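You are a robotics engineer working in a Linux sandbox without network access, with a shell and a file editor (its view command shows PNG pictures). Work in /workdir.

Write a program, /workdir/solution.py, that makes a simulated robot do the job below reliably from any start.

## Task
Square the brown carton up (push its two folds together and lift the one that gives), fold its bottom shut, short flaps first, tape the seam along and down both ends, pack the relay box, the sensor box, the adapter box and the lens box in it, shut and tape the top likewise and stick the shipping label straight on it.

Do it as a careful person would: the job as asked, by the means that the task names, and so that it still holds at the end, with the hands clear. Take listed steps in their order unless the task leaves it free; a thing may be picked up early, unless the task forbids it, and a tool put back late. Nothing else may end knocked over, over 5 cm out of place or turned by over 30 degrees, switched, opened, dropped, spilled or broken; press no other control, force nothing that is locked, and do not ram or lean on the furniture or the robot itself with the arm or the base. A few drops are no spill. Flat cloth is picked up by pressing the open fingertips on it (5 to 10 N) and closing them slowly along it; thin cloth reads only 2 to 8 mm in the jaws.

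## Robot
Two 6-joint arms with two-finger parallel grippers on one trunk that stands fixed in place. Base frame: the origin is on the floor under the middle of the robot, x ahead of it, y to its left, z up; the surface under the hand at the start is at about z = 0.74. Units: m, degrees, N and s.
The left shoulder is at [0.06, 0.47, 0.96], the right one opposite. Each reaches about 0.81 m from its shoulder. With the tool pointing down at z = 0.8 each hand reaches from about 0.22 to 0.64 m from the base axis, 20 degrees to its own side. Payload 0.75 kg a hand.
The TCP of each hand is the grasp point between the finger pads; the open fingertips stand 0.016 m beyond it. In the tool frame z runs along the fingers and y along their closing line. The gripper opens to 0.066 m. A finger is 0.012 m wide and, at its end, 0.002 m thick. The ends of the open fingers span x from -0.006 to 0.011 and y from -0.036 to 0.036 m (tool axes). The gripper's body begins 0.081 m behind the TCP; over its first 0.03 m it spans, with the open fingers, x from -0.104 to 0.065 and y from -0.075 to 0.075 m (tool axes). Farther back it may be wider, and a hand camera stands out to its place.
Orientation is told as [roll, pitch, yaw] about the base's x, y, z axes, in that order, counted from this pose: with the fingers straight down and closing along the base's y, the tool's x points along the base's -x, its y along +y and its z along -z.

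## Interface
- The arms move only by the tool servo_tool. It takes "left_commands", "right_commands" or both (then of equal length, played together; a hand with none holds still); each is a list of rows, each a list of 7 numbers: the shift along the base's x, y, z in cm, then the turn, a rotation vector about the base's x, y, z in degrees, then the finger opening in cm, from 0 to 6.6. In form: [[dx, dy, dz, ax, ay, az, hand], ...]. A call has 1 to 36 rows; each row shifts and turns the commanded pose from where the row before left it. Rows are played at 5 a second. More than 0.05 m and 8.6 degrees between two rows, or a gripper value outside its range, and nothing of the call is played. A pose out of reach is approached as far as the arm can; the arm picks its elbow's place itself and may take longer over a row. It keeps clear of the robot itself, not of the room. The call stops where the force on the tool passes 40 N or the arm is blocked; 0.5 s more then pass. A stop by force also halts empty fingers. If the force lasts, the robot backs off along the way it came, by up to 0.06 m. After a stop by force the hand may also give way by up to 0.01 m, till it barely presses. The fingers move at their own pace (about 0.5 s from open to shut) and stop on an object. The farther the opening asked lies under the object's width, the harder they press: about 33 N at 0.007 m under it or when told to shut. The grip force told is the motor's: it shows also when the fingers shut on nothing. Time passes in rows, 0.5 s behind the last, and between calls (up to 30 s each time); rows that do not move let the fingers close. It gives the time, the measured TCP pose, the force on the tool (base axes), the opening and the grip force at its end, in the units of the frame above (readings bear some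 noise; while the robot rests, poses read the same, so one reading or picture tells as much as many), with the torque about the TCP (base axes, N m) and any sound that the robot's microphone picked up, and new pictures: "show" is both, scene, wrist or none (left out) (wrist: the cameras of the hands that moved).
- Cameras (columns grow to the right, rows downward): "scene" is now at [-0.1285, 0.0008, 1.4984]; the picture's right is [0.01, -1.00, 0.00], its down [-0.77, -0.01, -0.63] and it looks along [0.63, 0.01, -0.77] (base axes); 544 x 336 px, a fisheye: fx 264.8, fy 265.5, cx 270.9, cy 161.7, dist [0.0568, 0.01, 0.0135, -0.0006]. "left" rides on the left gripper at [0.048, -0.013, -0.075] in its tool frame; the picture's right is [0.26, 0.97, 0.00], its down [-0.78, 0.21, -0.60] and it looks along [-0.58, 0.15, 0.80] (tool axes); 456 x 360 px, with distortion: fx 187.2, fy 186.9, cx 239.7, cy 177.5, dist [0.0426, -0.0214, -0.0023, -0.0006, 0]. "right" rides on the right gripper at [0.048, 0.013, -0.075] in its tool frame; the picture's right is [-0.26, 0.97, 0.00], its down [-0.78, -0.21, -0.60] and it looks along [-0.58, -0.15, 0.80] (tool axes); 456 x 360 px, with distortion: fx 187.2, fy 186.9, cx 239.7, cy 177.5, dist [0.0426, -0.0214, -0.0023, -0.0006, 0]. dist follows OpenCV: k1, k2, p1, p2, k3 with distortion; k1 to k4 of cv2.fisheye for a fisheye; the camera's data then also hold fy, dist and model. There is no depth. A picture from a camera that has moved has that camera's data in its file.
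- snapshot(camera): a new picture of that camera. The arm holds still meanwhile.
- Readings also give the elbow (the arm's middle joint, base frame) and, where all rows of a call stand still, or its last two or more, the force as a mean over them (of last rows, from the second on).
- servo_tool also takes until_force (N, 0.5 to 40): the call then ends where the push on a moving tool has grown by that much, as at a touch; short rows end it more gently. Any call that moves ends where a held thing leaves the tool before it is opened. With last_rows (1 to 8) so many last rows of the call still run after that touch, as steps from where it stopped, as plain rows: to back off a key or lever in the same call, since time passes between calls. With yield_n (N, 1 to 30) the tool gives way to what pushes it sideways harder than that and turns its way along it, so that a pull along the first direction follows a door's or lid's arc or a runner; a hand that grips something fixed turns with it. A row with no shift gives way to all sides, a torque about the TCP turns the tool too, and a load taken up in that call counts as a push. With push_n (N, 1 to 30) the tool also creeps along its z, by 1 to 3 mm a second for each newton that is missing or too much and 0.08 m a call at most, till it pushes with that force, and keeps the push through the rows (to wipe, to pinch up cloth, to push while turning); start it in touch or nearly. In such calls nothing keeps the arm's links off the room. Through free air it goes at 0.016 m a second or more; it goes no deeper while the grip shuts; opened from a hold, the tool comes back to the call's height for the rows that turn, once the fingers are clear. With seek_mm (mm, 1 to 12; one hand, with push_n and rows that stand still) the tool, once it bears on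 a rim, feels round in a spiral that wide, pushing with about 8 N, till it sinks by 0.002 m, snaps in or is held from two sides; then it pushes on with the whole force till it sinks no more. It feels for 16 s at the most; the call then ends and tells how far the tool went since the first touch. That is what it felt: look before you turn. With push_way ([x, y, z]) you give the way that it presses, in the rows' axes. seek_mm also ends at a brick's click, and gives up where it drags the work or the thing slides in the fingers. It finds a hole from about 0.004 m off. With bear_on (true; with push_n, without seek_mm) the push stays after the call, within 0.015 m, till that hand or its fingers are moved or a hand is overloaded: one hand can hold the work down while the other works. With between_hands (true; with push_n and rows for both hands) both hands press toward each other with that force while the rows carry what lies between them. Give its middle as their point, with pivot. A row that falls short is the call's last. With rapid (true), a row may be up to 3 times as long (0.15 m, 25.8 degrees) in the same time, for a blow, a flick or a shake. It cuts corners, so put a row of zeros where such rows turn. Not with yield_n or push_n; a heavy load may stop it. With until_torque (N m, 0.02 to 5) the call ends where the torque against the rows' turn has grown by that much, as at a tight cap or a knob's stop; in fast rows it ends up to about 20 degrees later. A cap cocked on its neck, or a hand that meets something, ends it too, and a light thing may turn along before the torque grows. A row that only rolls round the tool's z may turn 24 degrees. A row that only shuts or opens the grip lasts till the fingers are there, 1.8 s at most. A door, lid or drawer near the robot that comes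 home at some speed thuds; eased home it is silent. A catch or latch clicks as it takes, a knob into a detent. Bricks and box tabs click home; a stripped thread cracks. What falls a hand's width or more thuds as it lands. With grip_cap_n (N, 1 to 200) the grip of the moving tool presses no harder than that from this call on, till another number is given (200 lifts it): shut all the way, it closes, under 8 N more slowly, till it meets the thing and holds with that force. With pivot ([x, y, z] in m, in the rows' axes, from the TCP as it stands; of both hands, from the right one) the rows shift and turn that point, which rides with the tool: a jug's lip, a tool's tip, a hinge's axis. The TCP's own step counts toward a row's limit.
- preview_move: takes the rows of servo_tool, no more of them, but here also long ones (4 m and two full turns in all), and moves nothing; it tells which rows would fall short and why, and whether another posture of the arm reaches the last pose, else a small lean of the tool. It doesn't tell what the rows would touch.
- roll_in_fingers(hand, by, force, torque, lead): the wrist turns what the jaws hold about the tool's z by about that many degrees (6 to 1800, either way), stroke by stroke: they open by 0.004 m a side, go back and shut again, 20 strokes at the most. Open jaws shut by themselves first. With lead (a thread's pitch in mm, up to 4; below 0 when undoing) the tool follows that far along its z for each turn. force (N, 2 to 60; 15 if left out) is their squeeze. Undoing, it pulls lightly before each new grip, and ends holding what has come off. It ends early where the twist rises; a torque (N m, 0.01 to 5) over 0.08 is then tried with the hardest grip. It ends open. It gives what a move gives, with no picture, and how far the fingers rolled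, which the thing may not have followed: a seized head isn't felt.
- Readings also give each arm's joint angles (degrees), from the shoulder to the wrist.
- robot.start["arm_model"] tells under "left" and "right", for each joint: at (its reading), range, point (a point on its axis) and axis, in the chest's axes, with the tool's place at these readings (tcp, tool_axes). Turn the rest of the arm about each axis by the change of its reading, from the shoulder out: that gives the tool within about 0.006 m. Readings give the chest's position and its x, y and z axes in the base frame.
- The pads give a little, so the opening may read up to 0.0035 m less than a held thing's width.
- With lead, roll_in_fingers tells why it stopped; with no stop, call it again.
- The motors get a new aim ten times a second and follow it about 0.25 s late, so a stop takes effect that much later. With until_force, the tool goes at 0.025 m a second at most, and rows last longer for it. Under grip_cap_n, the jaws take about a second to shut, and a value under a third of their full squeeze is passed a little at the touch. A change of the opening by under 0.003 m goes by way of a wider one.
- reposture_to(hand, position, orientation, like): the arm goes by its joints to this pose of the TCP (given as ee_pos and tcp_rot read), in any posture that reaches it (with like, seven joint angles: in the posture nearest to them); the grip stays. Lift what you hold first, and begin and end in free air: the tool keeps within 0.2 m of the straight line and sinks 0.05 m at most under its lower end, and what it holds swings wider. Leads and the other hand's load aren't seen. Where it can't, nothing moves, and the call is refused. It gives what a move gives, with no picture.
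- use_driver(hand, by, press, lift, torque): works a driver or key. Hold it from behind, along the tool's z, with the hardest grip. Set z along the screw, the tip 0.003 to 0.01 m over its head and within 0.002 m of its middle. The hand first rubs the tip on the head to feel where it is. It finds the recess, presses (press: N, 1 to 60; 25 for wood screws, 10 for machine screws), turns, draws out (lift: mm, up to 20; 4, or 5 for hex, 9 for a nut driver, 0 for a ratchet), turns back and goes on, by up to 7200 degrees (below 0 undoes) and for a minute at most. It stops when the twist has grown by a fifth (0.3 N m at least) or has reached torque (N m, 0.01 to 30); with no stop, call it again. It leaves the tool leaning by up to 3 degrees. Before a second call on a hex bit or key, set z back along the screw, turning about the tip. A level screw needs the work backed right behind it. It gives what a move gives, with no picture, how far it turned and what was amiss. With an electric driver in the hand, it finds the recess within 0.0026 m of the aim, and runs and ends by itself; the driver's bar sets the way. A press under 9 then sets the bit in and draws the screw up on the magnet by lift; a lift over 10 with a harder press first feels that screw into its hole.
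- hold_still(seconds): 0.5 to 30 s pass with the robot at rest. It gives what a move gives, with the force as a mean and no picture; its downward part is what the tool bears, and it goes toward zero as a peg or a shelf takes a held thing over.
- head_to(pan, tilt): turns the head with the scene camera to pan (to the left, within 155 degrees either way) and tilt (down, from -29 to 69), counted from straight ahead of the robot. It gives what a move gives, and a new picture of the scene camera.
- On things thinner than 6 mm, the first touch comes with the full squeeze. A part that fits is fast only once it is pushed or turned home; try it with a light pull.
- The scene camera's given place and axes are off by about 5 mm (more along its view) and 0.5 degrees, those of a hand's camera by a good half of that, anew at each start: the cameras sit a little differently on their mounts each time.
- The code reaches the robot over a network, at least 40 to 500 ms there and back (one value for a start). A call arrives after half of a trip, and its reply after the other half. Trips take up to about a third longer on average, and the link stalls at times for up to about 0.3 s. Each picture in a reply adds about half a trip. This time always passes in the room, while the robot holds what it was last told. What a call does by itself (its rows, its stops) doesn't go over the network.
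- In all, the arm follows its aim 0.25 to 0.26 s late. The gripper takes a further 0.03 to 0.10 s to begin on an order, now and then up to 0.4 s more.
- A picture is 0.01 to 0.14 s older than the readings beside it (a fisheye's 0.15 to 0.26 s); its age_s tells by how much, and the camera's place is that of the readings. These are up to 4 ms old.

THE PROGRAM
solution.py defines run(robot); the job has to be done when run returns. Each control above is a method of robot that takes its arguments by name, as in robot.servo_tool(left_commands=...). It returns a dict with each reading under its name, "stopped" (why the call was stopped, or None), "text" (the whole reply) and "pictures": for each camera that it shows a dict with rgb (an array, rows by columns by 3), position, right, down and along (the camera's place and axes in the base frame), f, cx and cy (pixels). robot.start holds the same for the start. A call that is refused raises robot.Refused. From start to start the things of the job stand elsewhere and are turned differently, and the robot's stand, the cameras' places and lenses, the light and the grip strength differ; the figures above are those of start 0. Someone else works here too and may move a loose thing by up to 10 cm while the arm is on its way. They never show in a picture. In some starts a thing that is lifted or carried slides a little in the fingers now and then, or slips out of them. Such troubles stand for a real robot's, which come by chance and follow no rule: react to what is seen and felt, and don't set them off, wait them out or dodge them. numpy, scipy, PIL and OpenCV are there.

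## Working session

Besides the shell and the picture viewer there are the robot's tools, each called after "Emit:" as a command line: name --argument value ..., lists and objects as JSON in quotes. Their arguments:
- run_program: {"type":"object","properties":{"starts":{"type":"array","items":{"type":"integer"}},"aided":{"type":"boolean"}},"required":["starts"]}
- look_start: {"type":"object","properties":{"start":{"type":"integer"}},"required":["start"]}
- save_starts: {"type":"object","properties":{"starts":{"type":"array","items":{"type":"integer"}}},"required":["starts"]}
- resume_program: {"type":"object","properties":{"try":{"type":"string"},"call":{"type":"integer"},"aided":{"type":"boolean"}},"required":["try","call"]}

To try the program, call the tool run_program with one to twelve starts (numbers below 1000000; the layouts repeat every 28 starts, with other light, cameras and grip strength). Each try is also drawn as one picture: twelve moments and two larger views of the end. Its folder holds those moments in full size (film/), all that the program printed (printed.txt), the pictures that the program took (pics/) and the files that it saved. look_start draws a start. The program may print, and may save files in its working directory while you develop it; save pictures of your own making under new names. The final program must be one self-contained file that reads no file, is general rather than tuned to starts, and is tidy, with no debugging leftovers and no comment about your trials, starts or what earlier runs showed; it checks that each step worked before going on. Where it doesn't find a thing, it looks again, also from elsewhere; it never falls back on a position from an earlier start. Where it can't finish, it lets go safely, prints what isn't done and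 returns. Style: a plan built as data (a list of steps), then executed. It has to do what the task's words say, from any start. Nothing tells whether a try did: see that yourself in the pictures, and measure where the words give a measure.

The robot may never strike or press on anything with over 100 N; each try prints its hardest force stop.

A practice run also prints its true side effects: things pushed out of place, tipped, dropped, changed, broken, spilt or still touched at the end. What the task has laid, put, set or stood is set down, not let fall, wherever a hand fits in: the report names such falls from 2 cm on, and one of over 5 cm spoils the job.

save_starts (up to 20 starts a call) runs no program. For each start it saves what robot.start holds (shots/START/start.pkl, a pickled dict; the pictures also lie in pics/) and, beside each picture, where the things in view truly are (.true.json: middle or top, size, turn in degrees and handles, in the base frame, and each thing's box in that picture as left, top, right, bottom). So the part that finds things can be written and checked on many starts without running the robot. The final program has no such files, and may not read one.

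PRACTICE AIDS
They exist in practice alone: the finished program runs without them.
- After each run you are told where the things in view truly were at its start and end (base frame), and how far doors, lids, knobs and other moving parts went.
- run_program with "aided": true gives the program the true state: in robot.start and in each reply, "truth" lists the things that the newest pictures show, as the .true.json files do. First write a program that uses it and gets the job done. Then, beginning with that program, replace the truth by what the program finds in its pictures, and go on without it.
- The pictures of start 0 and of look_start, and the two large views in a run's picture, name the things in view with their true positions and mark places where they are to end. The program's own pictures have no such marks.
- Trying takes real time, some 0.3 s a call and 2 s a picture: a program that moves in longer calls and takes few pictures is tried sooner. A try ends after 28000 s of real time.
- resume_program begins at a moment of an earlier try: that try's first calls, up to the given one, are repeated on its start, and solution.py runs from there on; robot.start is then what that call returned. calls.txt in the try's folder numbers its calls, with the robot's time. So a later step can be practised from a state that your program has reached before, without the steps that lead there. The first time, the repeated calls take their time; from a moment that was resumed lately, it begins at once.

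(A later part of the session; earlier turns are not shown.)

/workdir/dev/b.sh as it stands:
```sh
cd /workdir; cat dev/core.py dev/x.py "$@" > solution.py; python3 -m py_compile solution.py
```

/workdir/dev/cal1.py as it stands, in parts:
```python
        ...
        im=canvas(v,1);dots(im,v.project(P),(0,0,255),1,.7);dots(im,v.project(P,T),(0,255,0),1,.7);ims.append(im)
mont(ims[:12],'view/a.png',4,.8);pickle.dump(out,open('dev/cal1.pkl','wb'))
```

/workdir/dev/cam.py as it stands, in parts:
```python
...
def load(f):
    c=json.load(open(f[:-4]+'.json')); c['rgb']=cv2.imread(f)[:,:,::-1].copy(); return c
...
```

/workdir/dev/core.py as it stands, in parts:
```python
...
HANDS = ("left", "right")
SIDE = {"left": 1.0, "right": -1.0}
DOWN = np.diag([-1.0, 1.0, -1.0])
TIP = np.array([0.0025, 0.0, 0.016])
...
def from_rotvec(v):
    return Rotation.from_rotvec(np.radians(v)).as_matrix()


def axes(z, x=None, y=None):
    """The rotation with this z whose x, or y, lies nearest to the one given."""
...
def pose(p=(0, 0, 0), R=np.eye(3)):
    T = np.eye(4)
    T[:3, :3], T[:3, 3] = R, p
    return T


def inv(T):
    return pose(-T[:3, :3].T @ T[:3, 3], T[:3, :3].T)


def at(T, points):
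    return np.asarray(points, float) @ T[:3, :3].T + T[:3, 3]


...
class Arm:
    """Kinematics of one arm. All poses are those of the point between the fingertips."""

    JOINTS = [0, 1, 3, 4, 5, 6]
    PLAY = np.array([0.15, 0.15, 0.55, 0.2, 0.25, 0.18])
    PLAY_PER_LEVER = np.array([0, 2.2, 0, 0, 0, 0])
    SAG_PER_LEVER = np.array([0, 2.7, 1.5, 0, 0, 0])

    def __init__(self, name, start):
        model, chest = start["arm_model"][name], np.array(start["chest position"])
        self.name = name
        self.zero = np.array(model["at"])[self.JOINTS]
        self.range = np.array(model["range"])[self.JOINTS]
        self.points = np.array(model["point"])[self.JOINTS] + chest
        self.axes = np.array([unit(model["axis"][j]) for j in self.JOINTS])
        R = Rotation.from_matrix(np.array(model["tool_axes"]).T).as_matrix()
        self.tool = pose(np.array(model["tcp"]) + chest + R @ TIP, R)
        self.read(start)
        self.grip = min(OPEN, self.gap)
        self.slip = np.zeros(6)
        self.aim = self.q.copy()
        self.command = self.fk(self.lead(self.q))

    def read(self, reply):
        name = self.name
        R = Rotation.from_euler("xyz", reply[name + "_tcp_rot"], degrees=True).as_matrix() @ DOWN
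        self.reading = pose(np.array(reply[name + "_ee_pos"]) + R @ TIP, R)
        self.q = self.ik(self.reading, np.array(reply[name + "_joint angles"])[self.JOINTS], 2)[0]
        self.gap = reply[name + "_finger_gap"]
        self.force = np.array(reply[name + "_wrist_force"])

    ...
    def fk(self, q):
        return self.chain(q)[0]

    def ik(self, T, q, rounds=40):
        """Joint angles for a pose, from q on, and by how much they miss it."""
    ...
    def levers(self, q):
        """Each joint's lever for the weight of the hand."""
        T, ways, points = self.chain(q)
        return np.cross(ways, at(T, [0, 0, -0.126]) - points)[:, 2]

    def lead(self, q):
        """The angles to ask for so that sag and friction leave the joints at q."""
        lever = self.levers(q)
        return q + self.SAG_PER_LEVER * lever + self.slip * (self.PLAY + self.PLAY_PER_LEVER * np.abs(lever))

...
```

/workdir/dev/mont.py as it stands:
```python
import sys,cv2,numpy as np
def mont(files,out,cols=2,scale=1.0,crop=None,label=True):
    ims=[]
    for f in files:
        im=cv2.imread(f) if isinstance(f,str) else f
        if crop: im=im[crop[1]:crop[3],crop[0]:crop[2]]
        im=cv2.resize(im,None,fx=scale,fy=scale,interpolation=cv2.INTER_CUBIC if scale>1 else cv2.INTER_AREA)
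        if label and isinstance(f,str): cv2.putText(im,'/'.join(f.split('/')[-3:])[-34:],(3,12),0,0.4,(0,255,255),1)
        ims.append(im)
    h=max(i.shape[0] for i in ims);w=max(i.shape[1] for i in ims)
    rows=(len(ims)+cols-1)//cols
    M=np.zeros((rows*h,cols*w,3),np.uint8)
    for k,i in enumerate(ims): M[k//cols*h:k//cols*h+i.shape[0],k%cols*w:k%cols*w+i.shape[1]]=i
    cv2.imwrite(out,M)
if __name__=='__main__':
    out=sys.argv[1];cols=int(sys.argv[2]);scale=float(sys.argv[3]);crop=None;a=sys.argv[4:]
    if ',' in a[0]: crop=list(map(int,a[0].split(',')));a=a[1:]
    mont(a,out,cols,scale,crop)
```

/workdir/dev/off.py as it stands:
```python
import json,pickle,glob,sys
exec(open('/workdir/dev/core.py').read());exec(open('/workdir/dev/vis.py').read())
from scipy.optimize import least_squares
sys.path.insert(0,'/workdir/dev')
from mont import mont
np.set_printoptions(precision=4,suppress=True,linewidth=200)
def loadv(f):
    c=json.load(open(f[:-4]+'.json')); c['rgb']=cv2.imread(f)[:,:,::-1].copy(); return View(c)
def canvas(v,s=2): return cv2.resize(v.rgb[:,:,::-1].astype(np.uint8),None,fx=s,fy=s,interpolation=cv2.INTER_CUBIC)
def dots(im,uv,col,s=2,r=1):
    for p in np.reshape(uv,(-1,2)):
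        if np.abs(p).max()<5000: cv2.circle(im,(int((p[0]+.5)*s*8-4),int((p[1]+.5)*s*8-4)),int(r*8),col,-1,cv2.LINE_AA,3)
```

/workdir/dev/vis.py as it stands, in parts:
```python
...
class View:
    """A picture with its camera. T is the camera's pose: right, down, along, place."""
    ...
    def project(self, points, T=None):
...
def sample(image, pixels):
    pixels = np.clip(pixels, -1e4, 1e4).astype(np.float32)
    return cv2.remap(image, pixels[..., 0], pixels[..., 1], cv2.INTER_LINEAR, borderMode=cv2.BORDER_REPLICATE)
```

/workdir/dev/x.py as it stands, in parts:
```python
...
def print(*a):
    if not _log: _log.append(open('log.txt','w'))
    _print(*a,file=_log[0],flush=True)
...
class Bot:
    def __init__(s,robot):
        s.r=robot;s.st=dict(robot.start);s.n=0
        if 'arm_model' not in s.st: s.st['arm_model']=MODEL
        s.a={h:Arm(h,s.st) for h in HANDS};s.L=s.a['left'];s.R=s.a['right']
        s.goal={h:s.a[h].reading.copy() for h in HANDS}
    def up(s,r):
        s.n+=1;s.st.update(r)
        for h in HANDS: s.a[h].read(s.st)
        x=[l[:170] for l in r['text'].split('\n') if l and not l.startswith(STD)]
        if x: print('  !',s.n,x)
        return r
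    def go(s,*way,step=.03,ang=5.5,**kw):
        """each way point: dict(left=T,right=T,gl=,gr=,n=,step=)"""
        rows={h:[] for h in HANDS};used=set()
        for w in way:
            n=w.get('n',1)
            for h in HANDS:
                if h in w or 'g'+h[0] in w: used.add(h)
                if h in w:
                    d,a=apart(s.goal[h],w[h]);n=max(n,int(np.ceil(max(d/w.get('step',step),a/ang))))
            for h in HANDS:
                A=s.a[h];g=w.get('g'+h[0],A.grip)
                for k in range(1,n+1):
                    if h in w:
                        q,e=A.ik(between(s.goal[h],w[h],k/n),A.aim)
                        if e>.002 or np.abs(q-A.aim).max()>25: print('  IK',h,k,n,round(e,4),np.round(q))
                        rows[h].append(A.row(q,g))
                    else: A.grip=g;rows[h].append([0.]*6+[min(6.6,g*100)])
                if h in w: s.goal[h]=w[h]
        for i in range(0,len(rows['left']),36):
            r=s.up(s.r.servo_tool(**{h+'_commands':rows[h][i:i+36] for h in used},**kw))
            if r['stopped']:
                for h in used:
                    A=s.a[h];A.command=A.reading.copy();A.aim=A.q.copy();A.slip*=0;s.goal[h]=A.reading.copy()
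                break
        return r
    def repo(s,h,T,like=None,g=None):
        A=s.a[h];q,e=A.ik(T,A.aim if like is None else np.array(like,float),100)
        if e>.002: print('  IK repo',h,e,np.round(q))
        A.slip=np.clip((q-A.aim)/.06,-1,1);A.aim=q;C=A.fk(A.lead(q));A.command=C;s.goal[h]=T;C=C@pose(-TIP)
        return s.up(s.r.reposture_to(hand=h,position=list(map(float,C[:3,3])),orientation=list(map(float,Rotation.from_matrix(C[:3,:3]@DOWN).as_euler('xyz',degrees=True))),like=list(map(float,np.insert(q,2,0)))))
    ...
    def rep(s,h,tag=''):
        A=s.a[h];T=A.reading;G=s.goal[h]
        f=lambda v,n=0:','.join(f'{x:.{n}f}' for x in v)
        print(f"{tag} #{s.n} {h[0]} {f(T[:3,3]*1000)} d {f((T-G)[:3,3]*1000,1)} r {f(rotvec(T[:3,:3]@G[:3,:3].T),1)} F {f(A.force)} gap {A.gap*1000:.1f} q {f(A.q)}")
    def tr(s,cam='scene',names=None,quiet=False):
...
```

```bash
cd /workdir
python3 - <<'E'
s=open('dev/core.py').read()
s=s.replace("""    SAG_PER_LEVER = np.array([0, 2.7, 1.5, 0, 0, 0])
""","""    SAG_PER_LEVER = np.array([0, 2.7, 1.5, 0, 0, 0])
    FLEX_PER_LEVER = np.array([0, -1.1, -0.9, -3.0, 0, 0])
""")
s=s.replace("""        self.read(start)
        self.grip""","""        self.offset = np.zeros(6)
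        self.read(start)
        self.grip""")
s=s.replace("""        self.q = self.ik(self.reading, np.array(reply[name + "_joint angles"])[self.JOINTS], 2)[0]
""","""        self.angles = self.ik(self.reading, np.array(reply[name + "_joint angles"])[self.JOINTS], 2)[0]
        self.q = self.angles + self.offset + self.FLEX_PER_LEVER * self.levers(self.angles)
        self.now = self.fk(self.q)
""")
s=s.replace("""        return q + self.SAG_PER_LEVER * lever + self.slip * (self.PLAY + self.PLAY_PER_LEVER * np.abs(lever))""","""        play = self.PLAY + self.PLAY_PER_LEVER * np.abs(lever)
        return q - self.offset + (self.SAG_PER_LEVER - self.FLEX_PER_LEVER) * lever + self.slip * play""")
open('dev/core.py','w').write(s)
s=open('dev/x.py').read()
s=s.replace("s.goal={h:s.a[h].reading.copy() for h in HANDS}","""for h,A in s.a.items():
            A.offset=np.array(OFFS[h]);A.read(s.st);A.aim=A.q.copy()
        s.goal={h:s.a[h].now.copy() for h in HANDS}""").replace("s.goal[h]=A.reading.copy()","s.goal[h]=A.now.copy()").replace("T=A.reading;G","T=A.now;G")
s+="OFFS={'left':[-.2,-1.0,0,.1,.4,0],'right':[0,-.7,.7,-1.7,.1,-2.1]}\n"
open('dev/x.py','w').write(s)
E
cat > dev/e3.py <<'E'
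def side(h,a,u,v):
    """closing line along the fold, straight side to the carton, leaning out by a; origin at the -x edge of the tips"""
    s=SIDE[h];out=v*s
    R=axes(-Z*np.cos(np.radians(a))-out*np.sin(np.radians(a)),x=out)
    return lambda p:pose(p+R@np.array([.0085,0,0]),R)
def run(robot):
    b=Bot(robot)
    b.up(robot.head_to(pan=0,tilt=50))
    b.repo('left',side('left',17,X,Y)(np.array([.4,.16,.88])));b.repo('right',side('right',17,X,Y)(np.array([.38,-.24,.88])))
    for aL,aR,hL,hR in [(17,20,.004,.0087),(17,20,.004,.005),(6,6,.002,.003),(10,10,.003,.003),(2,2,.002,.002),(20,20,.006,.011)]:
        T=b.tr(names=[]); c=np.array(T['c inside']['top']); a=np.radians(T['c inside']['yaw']+90)
        u=np.array([np.cos(a),np.sin(a),0]);v=np.array([-u[1],u[0],0]);c=c+u*.035;c[2]=.74
        L=c+v*.105+Z*hL;Q=c-v*.255+Z*hR;fl=side('left',aL,u,v);fr=side('right',aR,u,v)
        print('=====',aL,aR,hL,hR,c,np.degrees(a))
        b.go(dict(left=fl(L+v*.01+Z*.06),right=fr(Q-v*.008+Z*.06),gl=.035,gr=.035),dict(left=fl(L+v*.01),right=fr(Q-v*.008),step=.015),dict(left=fl(L+v*.004),right=fr(Q-v*.004),n=2))
        b.rep('left');b.rep('right')
        r=b.go(dict(left=fl(L-v*.012),right=fr(Q+v*.012),step=.004))
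        b.rep('left');b.rep('right');b.tr(names=['c left wall'])
        if not r['stopped']:
            b.go(dict(right=fr(Q+v*.018+Z*.012),step=.004))
            b.rep('right');T=b.tr(names=['c left wall'])
            if T['c left wall']['now']>4: break
            b.go(dict(right=fr(Q+v*.014),step=.01))
        b.go(dict(left=fl(L+v*.01),right=fr(Q-v*.008),step=.01),dict(left=fl(L+v*.01+Z*.06),right=fr(Q-v*.008+Z*.06)))
E
sh dev/b.sh dev/e3.py
```

```text
(no output)
```

Emit:
run_program --starts '[22]' --aided true

```text
start 22: the program ran to its end; ended at 52 s after 49 calls; force stops 0; side effects: ship carton is still touched; ship carton right is still touched; ship carton back is still touched; ship carton left is still touched; picture: runs/009_start22/film.png
truly, at the start (base frame, m): brown carton middle [0.41, 0.03, 0.742], turned -90.0 degrees; relay box middle [0.47, 0.22, 0.755], turned 3.0 degrees; brown carton inside top [0.365, 0.03, 0.818], turned -90.0 degrees; sensor box middle [0.335, 0.22, 0.756], turned -2.0 degrees; adapter box middle [0.605, 0.08, 0.757], turned -86.0 degrees; lens box middle [0.595, 0.21, 0.762], turned -5.0 degrees; shipping label middle [0.635, -0.115, 0.815], turned -90.0 degrees; brown carton back bottom flap middle [0.321, -0.12, 0.751], turned to 0.0 degrees (shut 90.0, open 0.0); brown carton back wall middle [0.41, -0.12, 0.751], turned to 178.0 degrees (shut 90.0, open 0.0); brown carton front bottom flap middle [0.321, 0.03, 0.742], turned to 0.0 degrees (shut 90.0, open 0.0); brown carton left bottom flap middle [0.325, 0.06, 0.748], turned to 0.0 degrees (shut 90.0, open 0.0); brown carton back top flap middle [0.499, -0.12, 0.751], turned to 0.0 degrees (shut 90.0, open 0.0); brown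 carton left wall middle [0.41, 0.06, 0.748], turned to 2.0 degrees (shut 90.0, open 0.0); brown carton front top flap middle [0.499, 0.03, 0.742], turned to 0.0 degrees (shut 90.0, open 0.0); brown carton left top flap middle [0.495, 0.06, 0.748], turned to 0.0 degrees (shut 90.0, open 0.0); red tape gun middle [0.459, -0.313, 0.769], turned 5.0 degrees
truly, at the end (base frame, m): brown carton middle [0.423, 0.051, 0.742], turned -93.0 degrees; relay box middle [0.47, 0.22, 0.755], turned 3.0 degrees; brown carton inside top [0.378, 0.054, 0.819], turned -93.0 degrees; sensor box middle [0.335, 0.22, 0.756], turned -2.0 degrees; adapter box middle [0.605, 0.08, 0.757], turned -86.0 degrees; lens box middle [0.595, 0.21, 0.762], turned -5.0 degrees; shipping label middle [0.635, -0.115, 0.815], turned -90.0 degrees; brown carton left wall middle [0.424, 0.082, 0.752], turned to 4.4 degrees (shut 90.0, open 0.0); brown carton right wall middle [0.412, -0.129, 0.748], turned to 4.4 degrees (shut 90.0, open 0.0); brown carton back wall middle [0.414, -0.098, 0.757], turned to 175.6 degrees (shut 90.0, open 0.0); brown carton left bottom flap middle [0.34, 0.087, 0.752], turned to 0.0 degrees (shut 90.0, open 0.0); brown carton right bottom flap middle [0.327, -0.123, 0.748], turned to 0.1 degrees (shut 90.0, open 0.0); brown carton left top flap middle [0.509, 0.076, 0.751], turned to -0.0 degrees (shut 90.0, open 0.0); brown carton right top flap middle [0.496, -0.133, 0.748], turned to 0.3 degrees (shut 90.0, open 0.0); red tape gun middle [0.459, -0.313, 0.769], turned 5.0 degrees; brown carton front bottom flap middle [0.334, 0.057, 0.742], turned to 0.1 degrees (shut 90.0, open 0.0)
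truly, parts that move: brown carton back bottom flap turns from 90 (shut) to 0 (open) degrees: 0 at the start, 0 to 0 on the way, 0 at the end; brown carton back wall turns from 90 (shut) to 0 (open) degrees: 178 at the start, 175.6 to 178 on the way, 175.6 at the end; brown carton front bottom flap turns from 90 (shut) to 0 (open) degrees: 0 at the start, 0 to 0.1 on the way, 0.1 at the end; brown carton left bottom flap turns from 90 (shut) to 0 (open) degrees: 0 at the start, 0 to 0 on the way, 0 at the end; brown carton back top flap turns from 90 (shut) to 0 (open) degrees: 0 at the start, 0 to 0 on the way, 0 at the end; brown carton left wall turns from 90 (shut) to 0 (open) degrees: 2 at the start, 2 to 4.4 on the way, 4.4 at the end; brown carton front top flap turns from 90 (shut) to 0 (open) degrees: 0 at the start, 0 to 0.3 on the way, 0.3 at the end; brown carton left top flap turns from 90 (shut) to 0 (open) degrees: 0 at the start, 0 to 0 on the way, -0 at the end
```

```bash
cd /workdir; d=$(ls -d runs/* | tail -1); cat $d/log.txt | sed 's/ gap.*//'
```

```text
   T#4 
===== 17 20 0.004 0.0087 [0.4  0.03 0.74] 0.0
 #5 l 404,151,746 d 3.7,3.9,4.3 r 0.0,0.0,0.5 F -12,14,15
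 #5 r 400,-238,744 d 0.3,-0.5,-1.5 r -0.1,0.1,0.4 F -9,-5,5
 #6 l 408,143,746 d 8.5,11.9,4.3 r 0.5,-0.0,0.1 F -14,25,17
 #6 r 402,-232,742 d 2.4,-11.2,-3.7 r -0.8,0.2,-0.1 F -11,-17,5
   T#7 lw:2
 #8 r 403,-232,750 d 2.7,-17.2,-7.3 r -1.5,0.4,-0.2 F -3,-18,-8
   T#9 lw:2
   T#12 
===== 17 20 0.004 0.005 [0.4    0.0324 0.74  ] -1.0
 #13 l 406,153,746 d 4.3,3.4,4.5 r 0.1,-0.2,0.1 F -9,9,7
 #13 r 395,-236,743 d -0.3,-1.0,0.4 r -0.2,-0.2,0.1 F -8,-5,5
 #14 l 410,147,745 d 8.4,13.6,3.8 r 0.8,-0.1,0.1 F -17,27,18
 #14 r 397,-228,742 d 1.1,-9.2,0.1 r -0.6,0.1,-0.1 F -16,-19,13
   T#15 lw:2
 #16 r 398,-228,747 d 2.8,-15.8,-7.2 r -1.3,0.5,-0.0 F -2,-16,-10
   T#17 lw:2
   T#20 
===== 6 6 0.002 0.003 [0.401  0.0364 0.74  ] -1.0
 #21 l 406,158,744 d 2.8,4.1,3.3 r 0.4,0.1,0.5 F -8,12,12
 #21 r 395,-233,741 d -1.0,-2.1,-1.3 r -0.1,0.2,0.1 F -10,-7,4
 #22 l 411,152,744 d 8.4,13.7,3.1 r 1.1,-0.3,-0.1 F -12,24,15
 #22 r 399,-228,742 d 2.2,-12.8,-0.5 r -0.9,0.4,-0.3 F -13,-21,10
   T#23 lw:2
 #24 r 399,-228,746 d 2.6,-19.4,-7.9 r -1.9,1.0,-0.2 F -2,-17,-8
   T#25 lw:2
   T#28 
===== 10 10 0.003 0.003 [0.403  0.0398 0.74  ] -2.0
 #29 l 411,161,745 d 3.7,3.8,3.5 r 0.3,0.1,0.5 F -10,14,12
 #29 r 392,-229,742 d -1.2,-1.2,0.3 r -0.2,0.2,0.1 F -10,-7,4
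 #30 l 416,155,745 d 9.3,13.5,3.2 r 0.9,-0.1,0.3 F -11,23,12
 #30 r 394,-223,741 d 0.3,-11.2,-0.6 r -1.0,0.5,0.2 F -15,-21,11
   T#31 lw:2
 #32 r 396,-223,746 d 1.8,-17.4,-7.8 r -1.8,1.0,0.3 F -3,-19,-9
   T#33 lw:2
   T#36 
===== 2 2 0.002 0.002 [0.408  0.0438 0.74  ] -2.0
 #37 l 415,165,744 d 3.1,3.7,2.1 r 0.1,0.2,0.4 F -10,13,8
 #37 r 398,-225,744 d -0.4,-1.4,1.9 r -0.1,0.3,-0.1 F -9,-8,3
 #38 l 417,161,744 d 5.7,15.5,2.0 r 1.3,0.6,0.4 F -16,25,13
 #38 r 402,-220,742 d 2.7,-12.3,0.6 r -1.1,0.5,0.1 F -13,-20,9
   T#39 lw:2
 #40 r 402,-220,747 d 2.7,-18.4,-6.4 r -1.9,0.8,-0.1 F -1,-14,-9
   T#41 lw:2
   T#44 
===== 20 20 0.006 0.011 [0.41   0.0482 0.74  ] -3.0000000000000004
 #45 l 418,168,746 d 2.4,2.9,3.0 r -0.0,-0.1,0.1 F -11,11,8
 #45 r 396,-219,749 d -0.5,-0.1,1.3 r -0.4,0.1,0.3 F -9,-6,5
 #46 l 422,162,746 d 7.0,12.9,2.9 r 0.3,-0.2,0.2 F -15,22,14
 #46 r 398,-213,746 d 1.6,-10.6,-1.7 r -1.0,0.3,-0.1 F -11,-17,6
   T#47 lw:2
 #48 r 399,-213,753 d 1.7,-16.6,-7.1 r -1.4,0.8,-0.1 F -3,-18,-8
   T#49 lw:4
```

```bash
cd /workdir; cat > dev/cal2.py <<'E'
exec(open('/workdir/dev/off.py').read())
out=pickle.load(open('dev/cal1.pkl','rb'));sets=[]
for d in out:
  log,model,chest=pickle.load(open(d+'/log.pkl','rb'))
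  for h in HANDS:
    st=pickle.load(open('shots/18/start.pkl','rb'));st['arm_model']=model;st['chest position']=chest;A=Arm(h,st)
    obs=[]
    for l,f,(P,E,n,e) in out[d]:
        if l['h']!=h: continue
        k=np.abs(e)<1;P,E,n=P[k][::2],E[k][::2],n[k][::2];v=loadv(f)
        side=np.where(P[:,0]<.2836,np.where(P[:,2]<.745,0,1),np.where(P[:,0]>.5364,np.where(P[:,2]<.745,2,3),np.where(P[:,1]>0,4,5)))
        obs.append((l,v,P,E,n,side,A.levers(l['q']),inv(A.fk(l['q']))@v.T))
    sets.append((d,h,A,obs))
W=np.array([-X,-X,X,X,Y,-Y])
def res1(s,x,g):
    d,h,A,obs=s;r=[]
    for l,v,P,E,n,side,lev,M in obs:
        T=A.fk(l['q']+x[:6]+np.r_[0,g[:4],0]*lev)@M@pose(x[6:9]/1000,from_rotvec(x[9:12]))
        r.append(np.sum((v.project(P+W[side]*g[4:10][side,None]/1000+Z*g[10]/1000,T)-E)*n,1))
    return np.r_[np.concatenate(r),x/np.r_[[3]*6,[2]*3,[.3]*3]]
def f(y): return np.r_[np.concatenate([res1(s,y[11+12*i:23+12*i],y[:11]) for i,s in enumerate(sets)]),y[:11]/np.r_[[3]*4,[2]*6,1]]
r=least_squares(f,np.zeros(59),loss='soft_l1',f_scale=.5,max_nfev=15);y=r.x
print('flex',y[:4].round(2),'outline',y[4:11].round(1))
for i,s in enumerate(sets):
    x=y[11+12*i:23+12*i];print(s[0],s[1],x.round(2),np.sqrt(np.mean(res1(s,x,y[:11])[:-12]**2)).round(2))
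A=sets[2][2];q=np.array([40,36,100,20,36,25.])
for i,o in((2,[-.2,-1.0,0,.1,.4,0]),(3,[0,-.7,.7,-1.7,.1,-2.1])):
    A=sets[i][2];q=A.ik(pose([.4,.15 if i==2 else -.24,.745],DOWN),q)[0];lev=A.levers(q)
    print((A.fk(q+y[11+12*i:17+12*i]+np.r_[0,y[:4],0]*lev)-A.fk(q+o+A.FLEX_PER_LEVER*lev))[:3,3]*1000)
E
time python3 dev/cal2.py
```

```text
flex [ 0.01 -0.6  -2.14  0.58] outline [ 1.6  1.8 -0.9 -1.4 -2.2  3.  -1. ]
runs/008_start18 left [ 1.53 -0.19  0.22 -3.2  -1.6   1.13  1.25 -0.7   0.32 -0.15  0.54  0.05] 0.45
runs/008_start18 right [-0.09 -0.73  1.18 -1.94  0.16 -1.75 -0.59 -2.22 -0.81 -0.07 -0.48 -0.42] 0.57
runs/008_start22 left [ 0.05 -0.06 -0.24  0.1   0.4   0.1   0.54  0.34  1.04 -0.37  0.16  0.05] 0.57
runs/008_start22 right [ 0.16 -0.    0.26 -1.73  0.18 -2.04  2.47  1.24 -0.69 -0.14  0.04  0.02] 0.51
[-0.9251 -1.9124 -2.2026]
[ 1.6167  2.3307 -0.0108]
real	0m9.537s
user	0m10.254s
sys	0m0.263s
```

```bash
cd /workdir; cat > dev/fing.py <<'E'
exec(open('/workdir/dev/off.py').read())
ims=[]
for h in HANDS:
  for ys in(-.033,.033):
    acc=[]
    for s in range(28):
        st=pickle.load(open(f'shots/{s}/start.pkl','rb'));A=Arm(h,st);v=View(st['pictures'][h])
        T=A.reading@pose(-TIP)
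        zz,xx=np.meshgrid(np.arange(.025,-.075,-.00025),np.arange(-.03,.045,.00025),indexing='ij')
        g=sample(v.rgb.mean(2),v.project(at(T,np.stack([xx,0*xx+ys,zz],-1))));acc.append(np.minimum(g,110))
    im=cv2.cvtColor(np.uint8(np.clip((np.mean(acc,0)/110)**.6*255,0,255)),cv2.COLOR_GRAY2BGR)
    for z in np.arange(.02,-.075,-.01):
        r=int(round((.025-z)/.00025));cv2.putText(im,f'{z*1000:.0f}',(0,r),0,.35,(0,255,0),1)
        for x in np.arange(-.02,.045,.01): cv2.circle(im,(int(round((x+.03)/.00025)),r),1,(0,255,0) if abs(x)>1e-6 else (0,0,255),-1)
    ims.append(im)
mont(ims,'view/a.png',4,1)
E
python3 dev/fing.py
python3 - <<'E'
s=open('dev/core.py').read()
s=s.replace("[0, -1.1, -0.9, -3.0, 0, 0]","[0, 0, -0.6, -2.1, 0.6, 0]")
open('dev/core.py','w').write(s)
s=open('dev/x.py').read()
s=s[:s.index("OFFS={")]+'''OFFS={'left':[.05,0.1,-.24,.1,.4,.1],'right':[.16,0,.26,-1.73,.18,-2.04]}
class Rec:
    """records all replies; with src, plays those of an earlier try back up to a call"""
    def __init__(s,robot,src=None,upto=0):
        s._r=robot;s.Refused=robot.Refused;s._old=[];s._f=open('rec.pkl','wb');s.start=robot.start
        if src:
            f=open(f'/workdir/runs/{src}/rec.pkl','rb');s.start=pickle.load(f);s._old=[pickle.load(f) for _ in range(upto)]
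        pickle.dump(dict(s.start),s._f)
    def __getattr__(s,name):
        def call(**kw):
            if s._old:
                n,k,r=s._old.pop(0)
                if n!=name or str(k)[:60]!=str(kw)[:60]: print('REPLAY DIFFERS',n,name)
                if not s._old: print('------- live from here')
            else: r=dict(getattr(s._r,name)(**kw))
            pickle.dump((name,kw,r),s._f);s._f.flush();return r
        return call
'''
open('dev/x.py','w').write(s)
E
```

```text
(no output)
```

View /workdir/view/a.png

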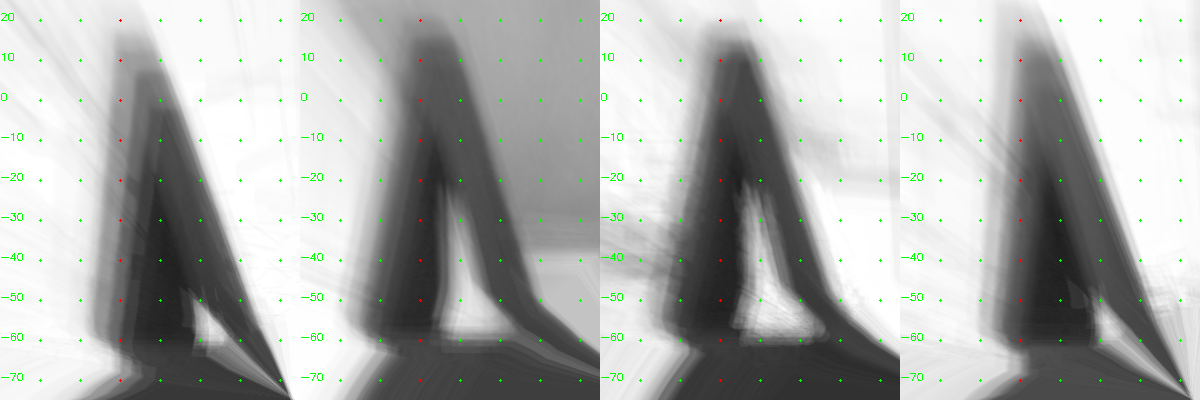

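```bash
cd /workdir; ls; ls dev; cat dev/core.py
```

```text
__pycache__
dev
pics
runs
shots
solution.py
start0
view
b.sh
cal1.pkl
cal1.py
cal2.py
cam.py
core.py
e1.py
e2.py
e3.py
e4.py
e5.py
fing.py
id1.py
lib0.py
mont.py
off.py
vis.py
x.py
import numpy as np
import cv2
from scipy.spatial.transform import Rotation

X, Y, Z = np.eye(3)
HANDS = ("left", "right")
SIDE = {"left": 1.0, "right": -1.0}
DOWN = np.diag([-1.0, 1.0, -1.0])
TIP = np.array([0.0025, 0.0, 0.016])
OPEN = 0.066


class Trouble(Exception):
    """A step did not give what it should."""


# ---------------------------------------------------------------- geometry

def unit(v):
    v = np.asarray(v, float)
    return v / np.linalg.norm(v)


def rot(axis, degrees):
    return Rotation.from_rotvec(unit(axis) * np.radians(degrees)).as_matrix()


def rotvec(R):
    return np.degrees(Rotation.from_matrix(R).as_rotvec())


def from_rotvec(v):
    return Rotation.from_rotvec(np.radians(v)).as_matrix()


def axes(z, x=None, y=None):
    """The rotation with this z whose x, or y, lies nearest to the one given."""
    z = unit(z)
    if x is None:
        x = np.cross(y, z)
    x = unit(x - np.dot(x, z) * z)
    return np.column_stack([x, np.cross(z, x), z])


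def pose(p=(0, 0, 0), R=np.eye(3)):
    T = np.eye(4)
    T[:3, :3], T[:3, 3] = R, p
    return T


def inv(T):
    return pose(-T[:3, :3].T @ T[:3, 3], T[:3, :3].T)


def at(T, points):
    return np.asarray(points, float) @ T[:3, :3].T + T[:3, 3]


def shifted(T, by):
    return pose(T[:3, 3] + by, T[:3, :3])


def turned(T, point, axis, degrees):
    R = rot(axis, degrees)
    return pose(point + R @ (T[:3, 3] - point), R @ T[:3, :3])


def between(A, B, s):
    R = from_rotvec(s * rotvec(B[:3, :3] @ A[:3, :3].T)) @ A[:3, :3]
    return pose(A[:3, 3] + s * (B[:3, 3] - A[:3, 3]), R)


def apart(A, B):
    return np.linalg.norm(B[:3, 3] - A[:3, 3]), np.linalg.norm(rotvec(B[:3, :3] @ A[:3, :3].T))


# ---------------------------------------------------------------- the arms

class Arm:
    """Kinematics of one arm. All poses are those of the point between the fingertips."""

    JOINTS = [0, 1, 3, 4, 5, 6]
    PLAY = np.array([0.15, 0.15, 0.55, 0.2, 0.25, 0.18])
    PLAY_PER_LEVER = np.array([0, 2.2, 0, 0, 0, 0])
    SAG_PER_LEVER = np.array([0, 2.7, 1.5, 0, 0, 0])
    FLEX_PER_LEVER = np.array([0, 0, -0.6, -2.1, 0.6, 0])

    def __init__(self, name, start):
        model, chest = start["arm_model"][name], np.array(start["chest position"])
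        self.name = name
        self.zero = np.array(model["at"])[self.JOINTS]
        self.range = np.array(model["range"])[self.JOINTS]
        self.points = np.array(model["point"])[self.JOINTS] + chest
        self.axes = np.array([unit(model["axis"][j]) for j in self.JOINTS])
        R = Rotation.from_matrix(np.array(model["tool_axes"]).T).as_matrix()
        self.tool = pose(np.array(model["tcp"]) + chest + R @ TIP, R)
        self.offset = np.zeros(6)
        self.read(start)
        self.grip = min(OPEN, self.gap)
        self.slip = np.zeros(6)
        self.aim = self.q.copy()
        self.command = self.fk(self.lead(self.q))

    def read(self, reply):
        name = self.name
        R = Rotation.from_euler("xyz", reply[name + "_tcp_rot"], degrees=True).as_matrix() @ DOWN
        self.reading = pose(np.array(reply[name + "_ee_pos"]) + R @ TIP, R)
        self.angles = self.ik(self.reading, np.array(reply[name + "_joint angles"])[self.JOINTS], 2)[0]
        self.q = self.angles + self.offset + self.FLEX_PER_LEVER * self.levers(self.angles)
        self.now = self.fk(self.q)
        self.gap = reply[name + "_finger_gap"]
        self.force = np.array(reply[name + "_wrist_force"])

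    def chain(self, q):
        turns = from_rotvec(self.axes * (q - self.zero)[:, None])
        T, ways, points = np.eye(4), [], []
        for R, way, point in zip(turns, self.axes, self.points):
            ways.append(T[:3, :3] @ way)
            points.append(at(T, point))
            T = T @ pose(point - R @ point, R)
        return T @ self.tool, np.array(ways), np.array(points)

    def fk(self, q):
        return self.chain(q)[0]

    def ik(self, T, q, rounds=40):
        """Joint angles for a pose, from q on, and by how much they miss it."""
        for _ in range(rounds):
            now, ways, points = self.chain(q)
            miss = np.r_[T[:3, 3] - now[:3, 3], 0.2 * np.radians(rotvec(T[:3, :3] @ now[:3, :3].T))]
            if np.linalg.norm(miss) < 5e-5:
                break
            J = np.vstack([np.cross(ways, now[:3, 3] - points).T, 0.2 * ways.T])
            step = np.degrees(J.T @ np.linalg.solve(J @ J.T + 5e-5 * np.eye(6), miss))
            step *= min(1.0, 20 / np.abs(step).max())
            q = np.clip(q + step, self.range[:, 0] + 1, self.range[:, 1] - 1)
        return q, np.linalg.norm(miss)

    def levers(self, q):
        """Each joint's lever for the weight of the hand."""
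        T, ways, points = self.chain(q)
        return np.cross(ways, at(T, [0, 0, -0.126]) - points)[:, 2]

    def lead(self, q):
        """The angles to ask for so that sag and friction leave the joints at q."""
        lever = self.levers(q)
        play = self.PLAY + self.PLAY_PER_LEVER * np.abs(lever)
        return q - self.offset + (self.SAG_PER_LEVER - self.FLEX_PER_LEVER) * lever + self.slip * play

    def row(self, q, grip):
        """The next row for servo_tool, which takes the joints to q."""
        self.slip = np.clip(self.slip + (q - self.aim) / 0.06, -1, 1)
        self.aim, self.grip = q, grip
        old, new = self.command @ pose(-TIP), self.fk(self.lead(q)) @ pose(-TIP)
        far, angle = apart(old, new)
        new = between(old, new, min(1.0, 0.049 / max(far, 1e-9), 8.5 / max(angle, 1e-9)))
        self.command = new @ pose(TIP)
        shift, turn = new[:3, 3] - old[:3, 3], rotvec(new[:3, :3] @ old[:3, :3].T)
        return [float(v) for v in (*(100 * shift), *turn, min(6.6, 100 * grip))]
```

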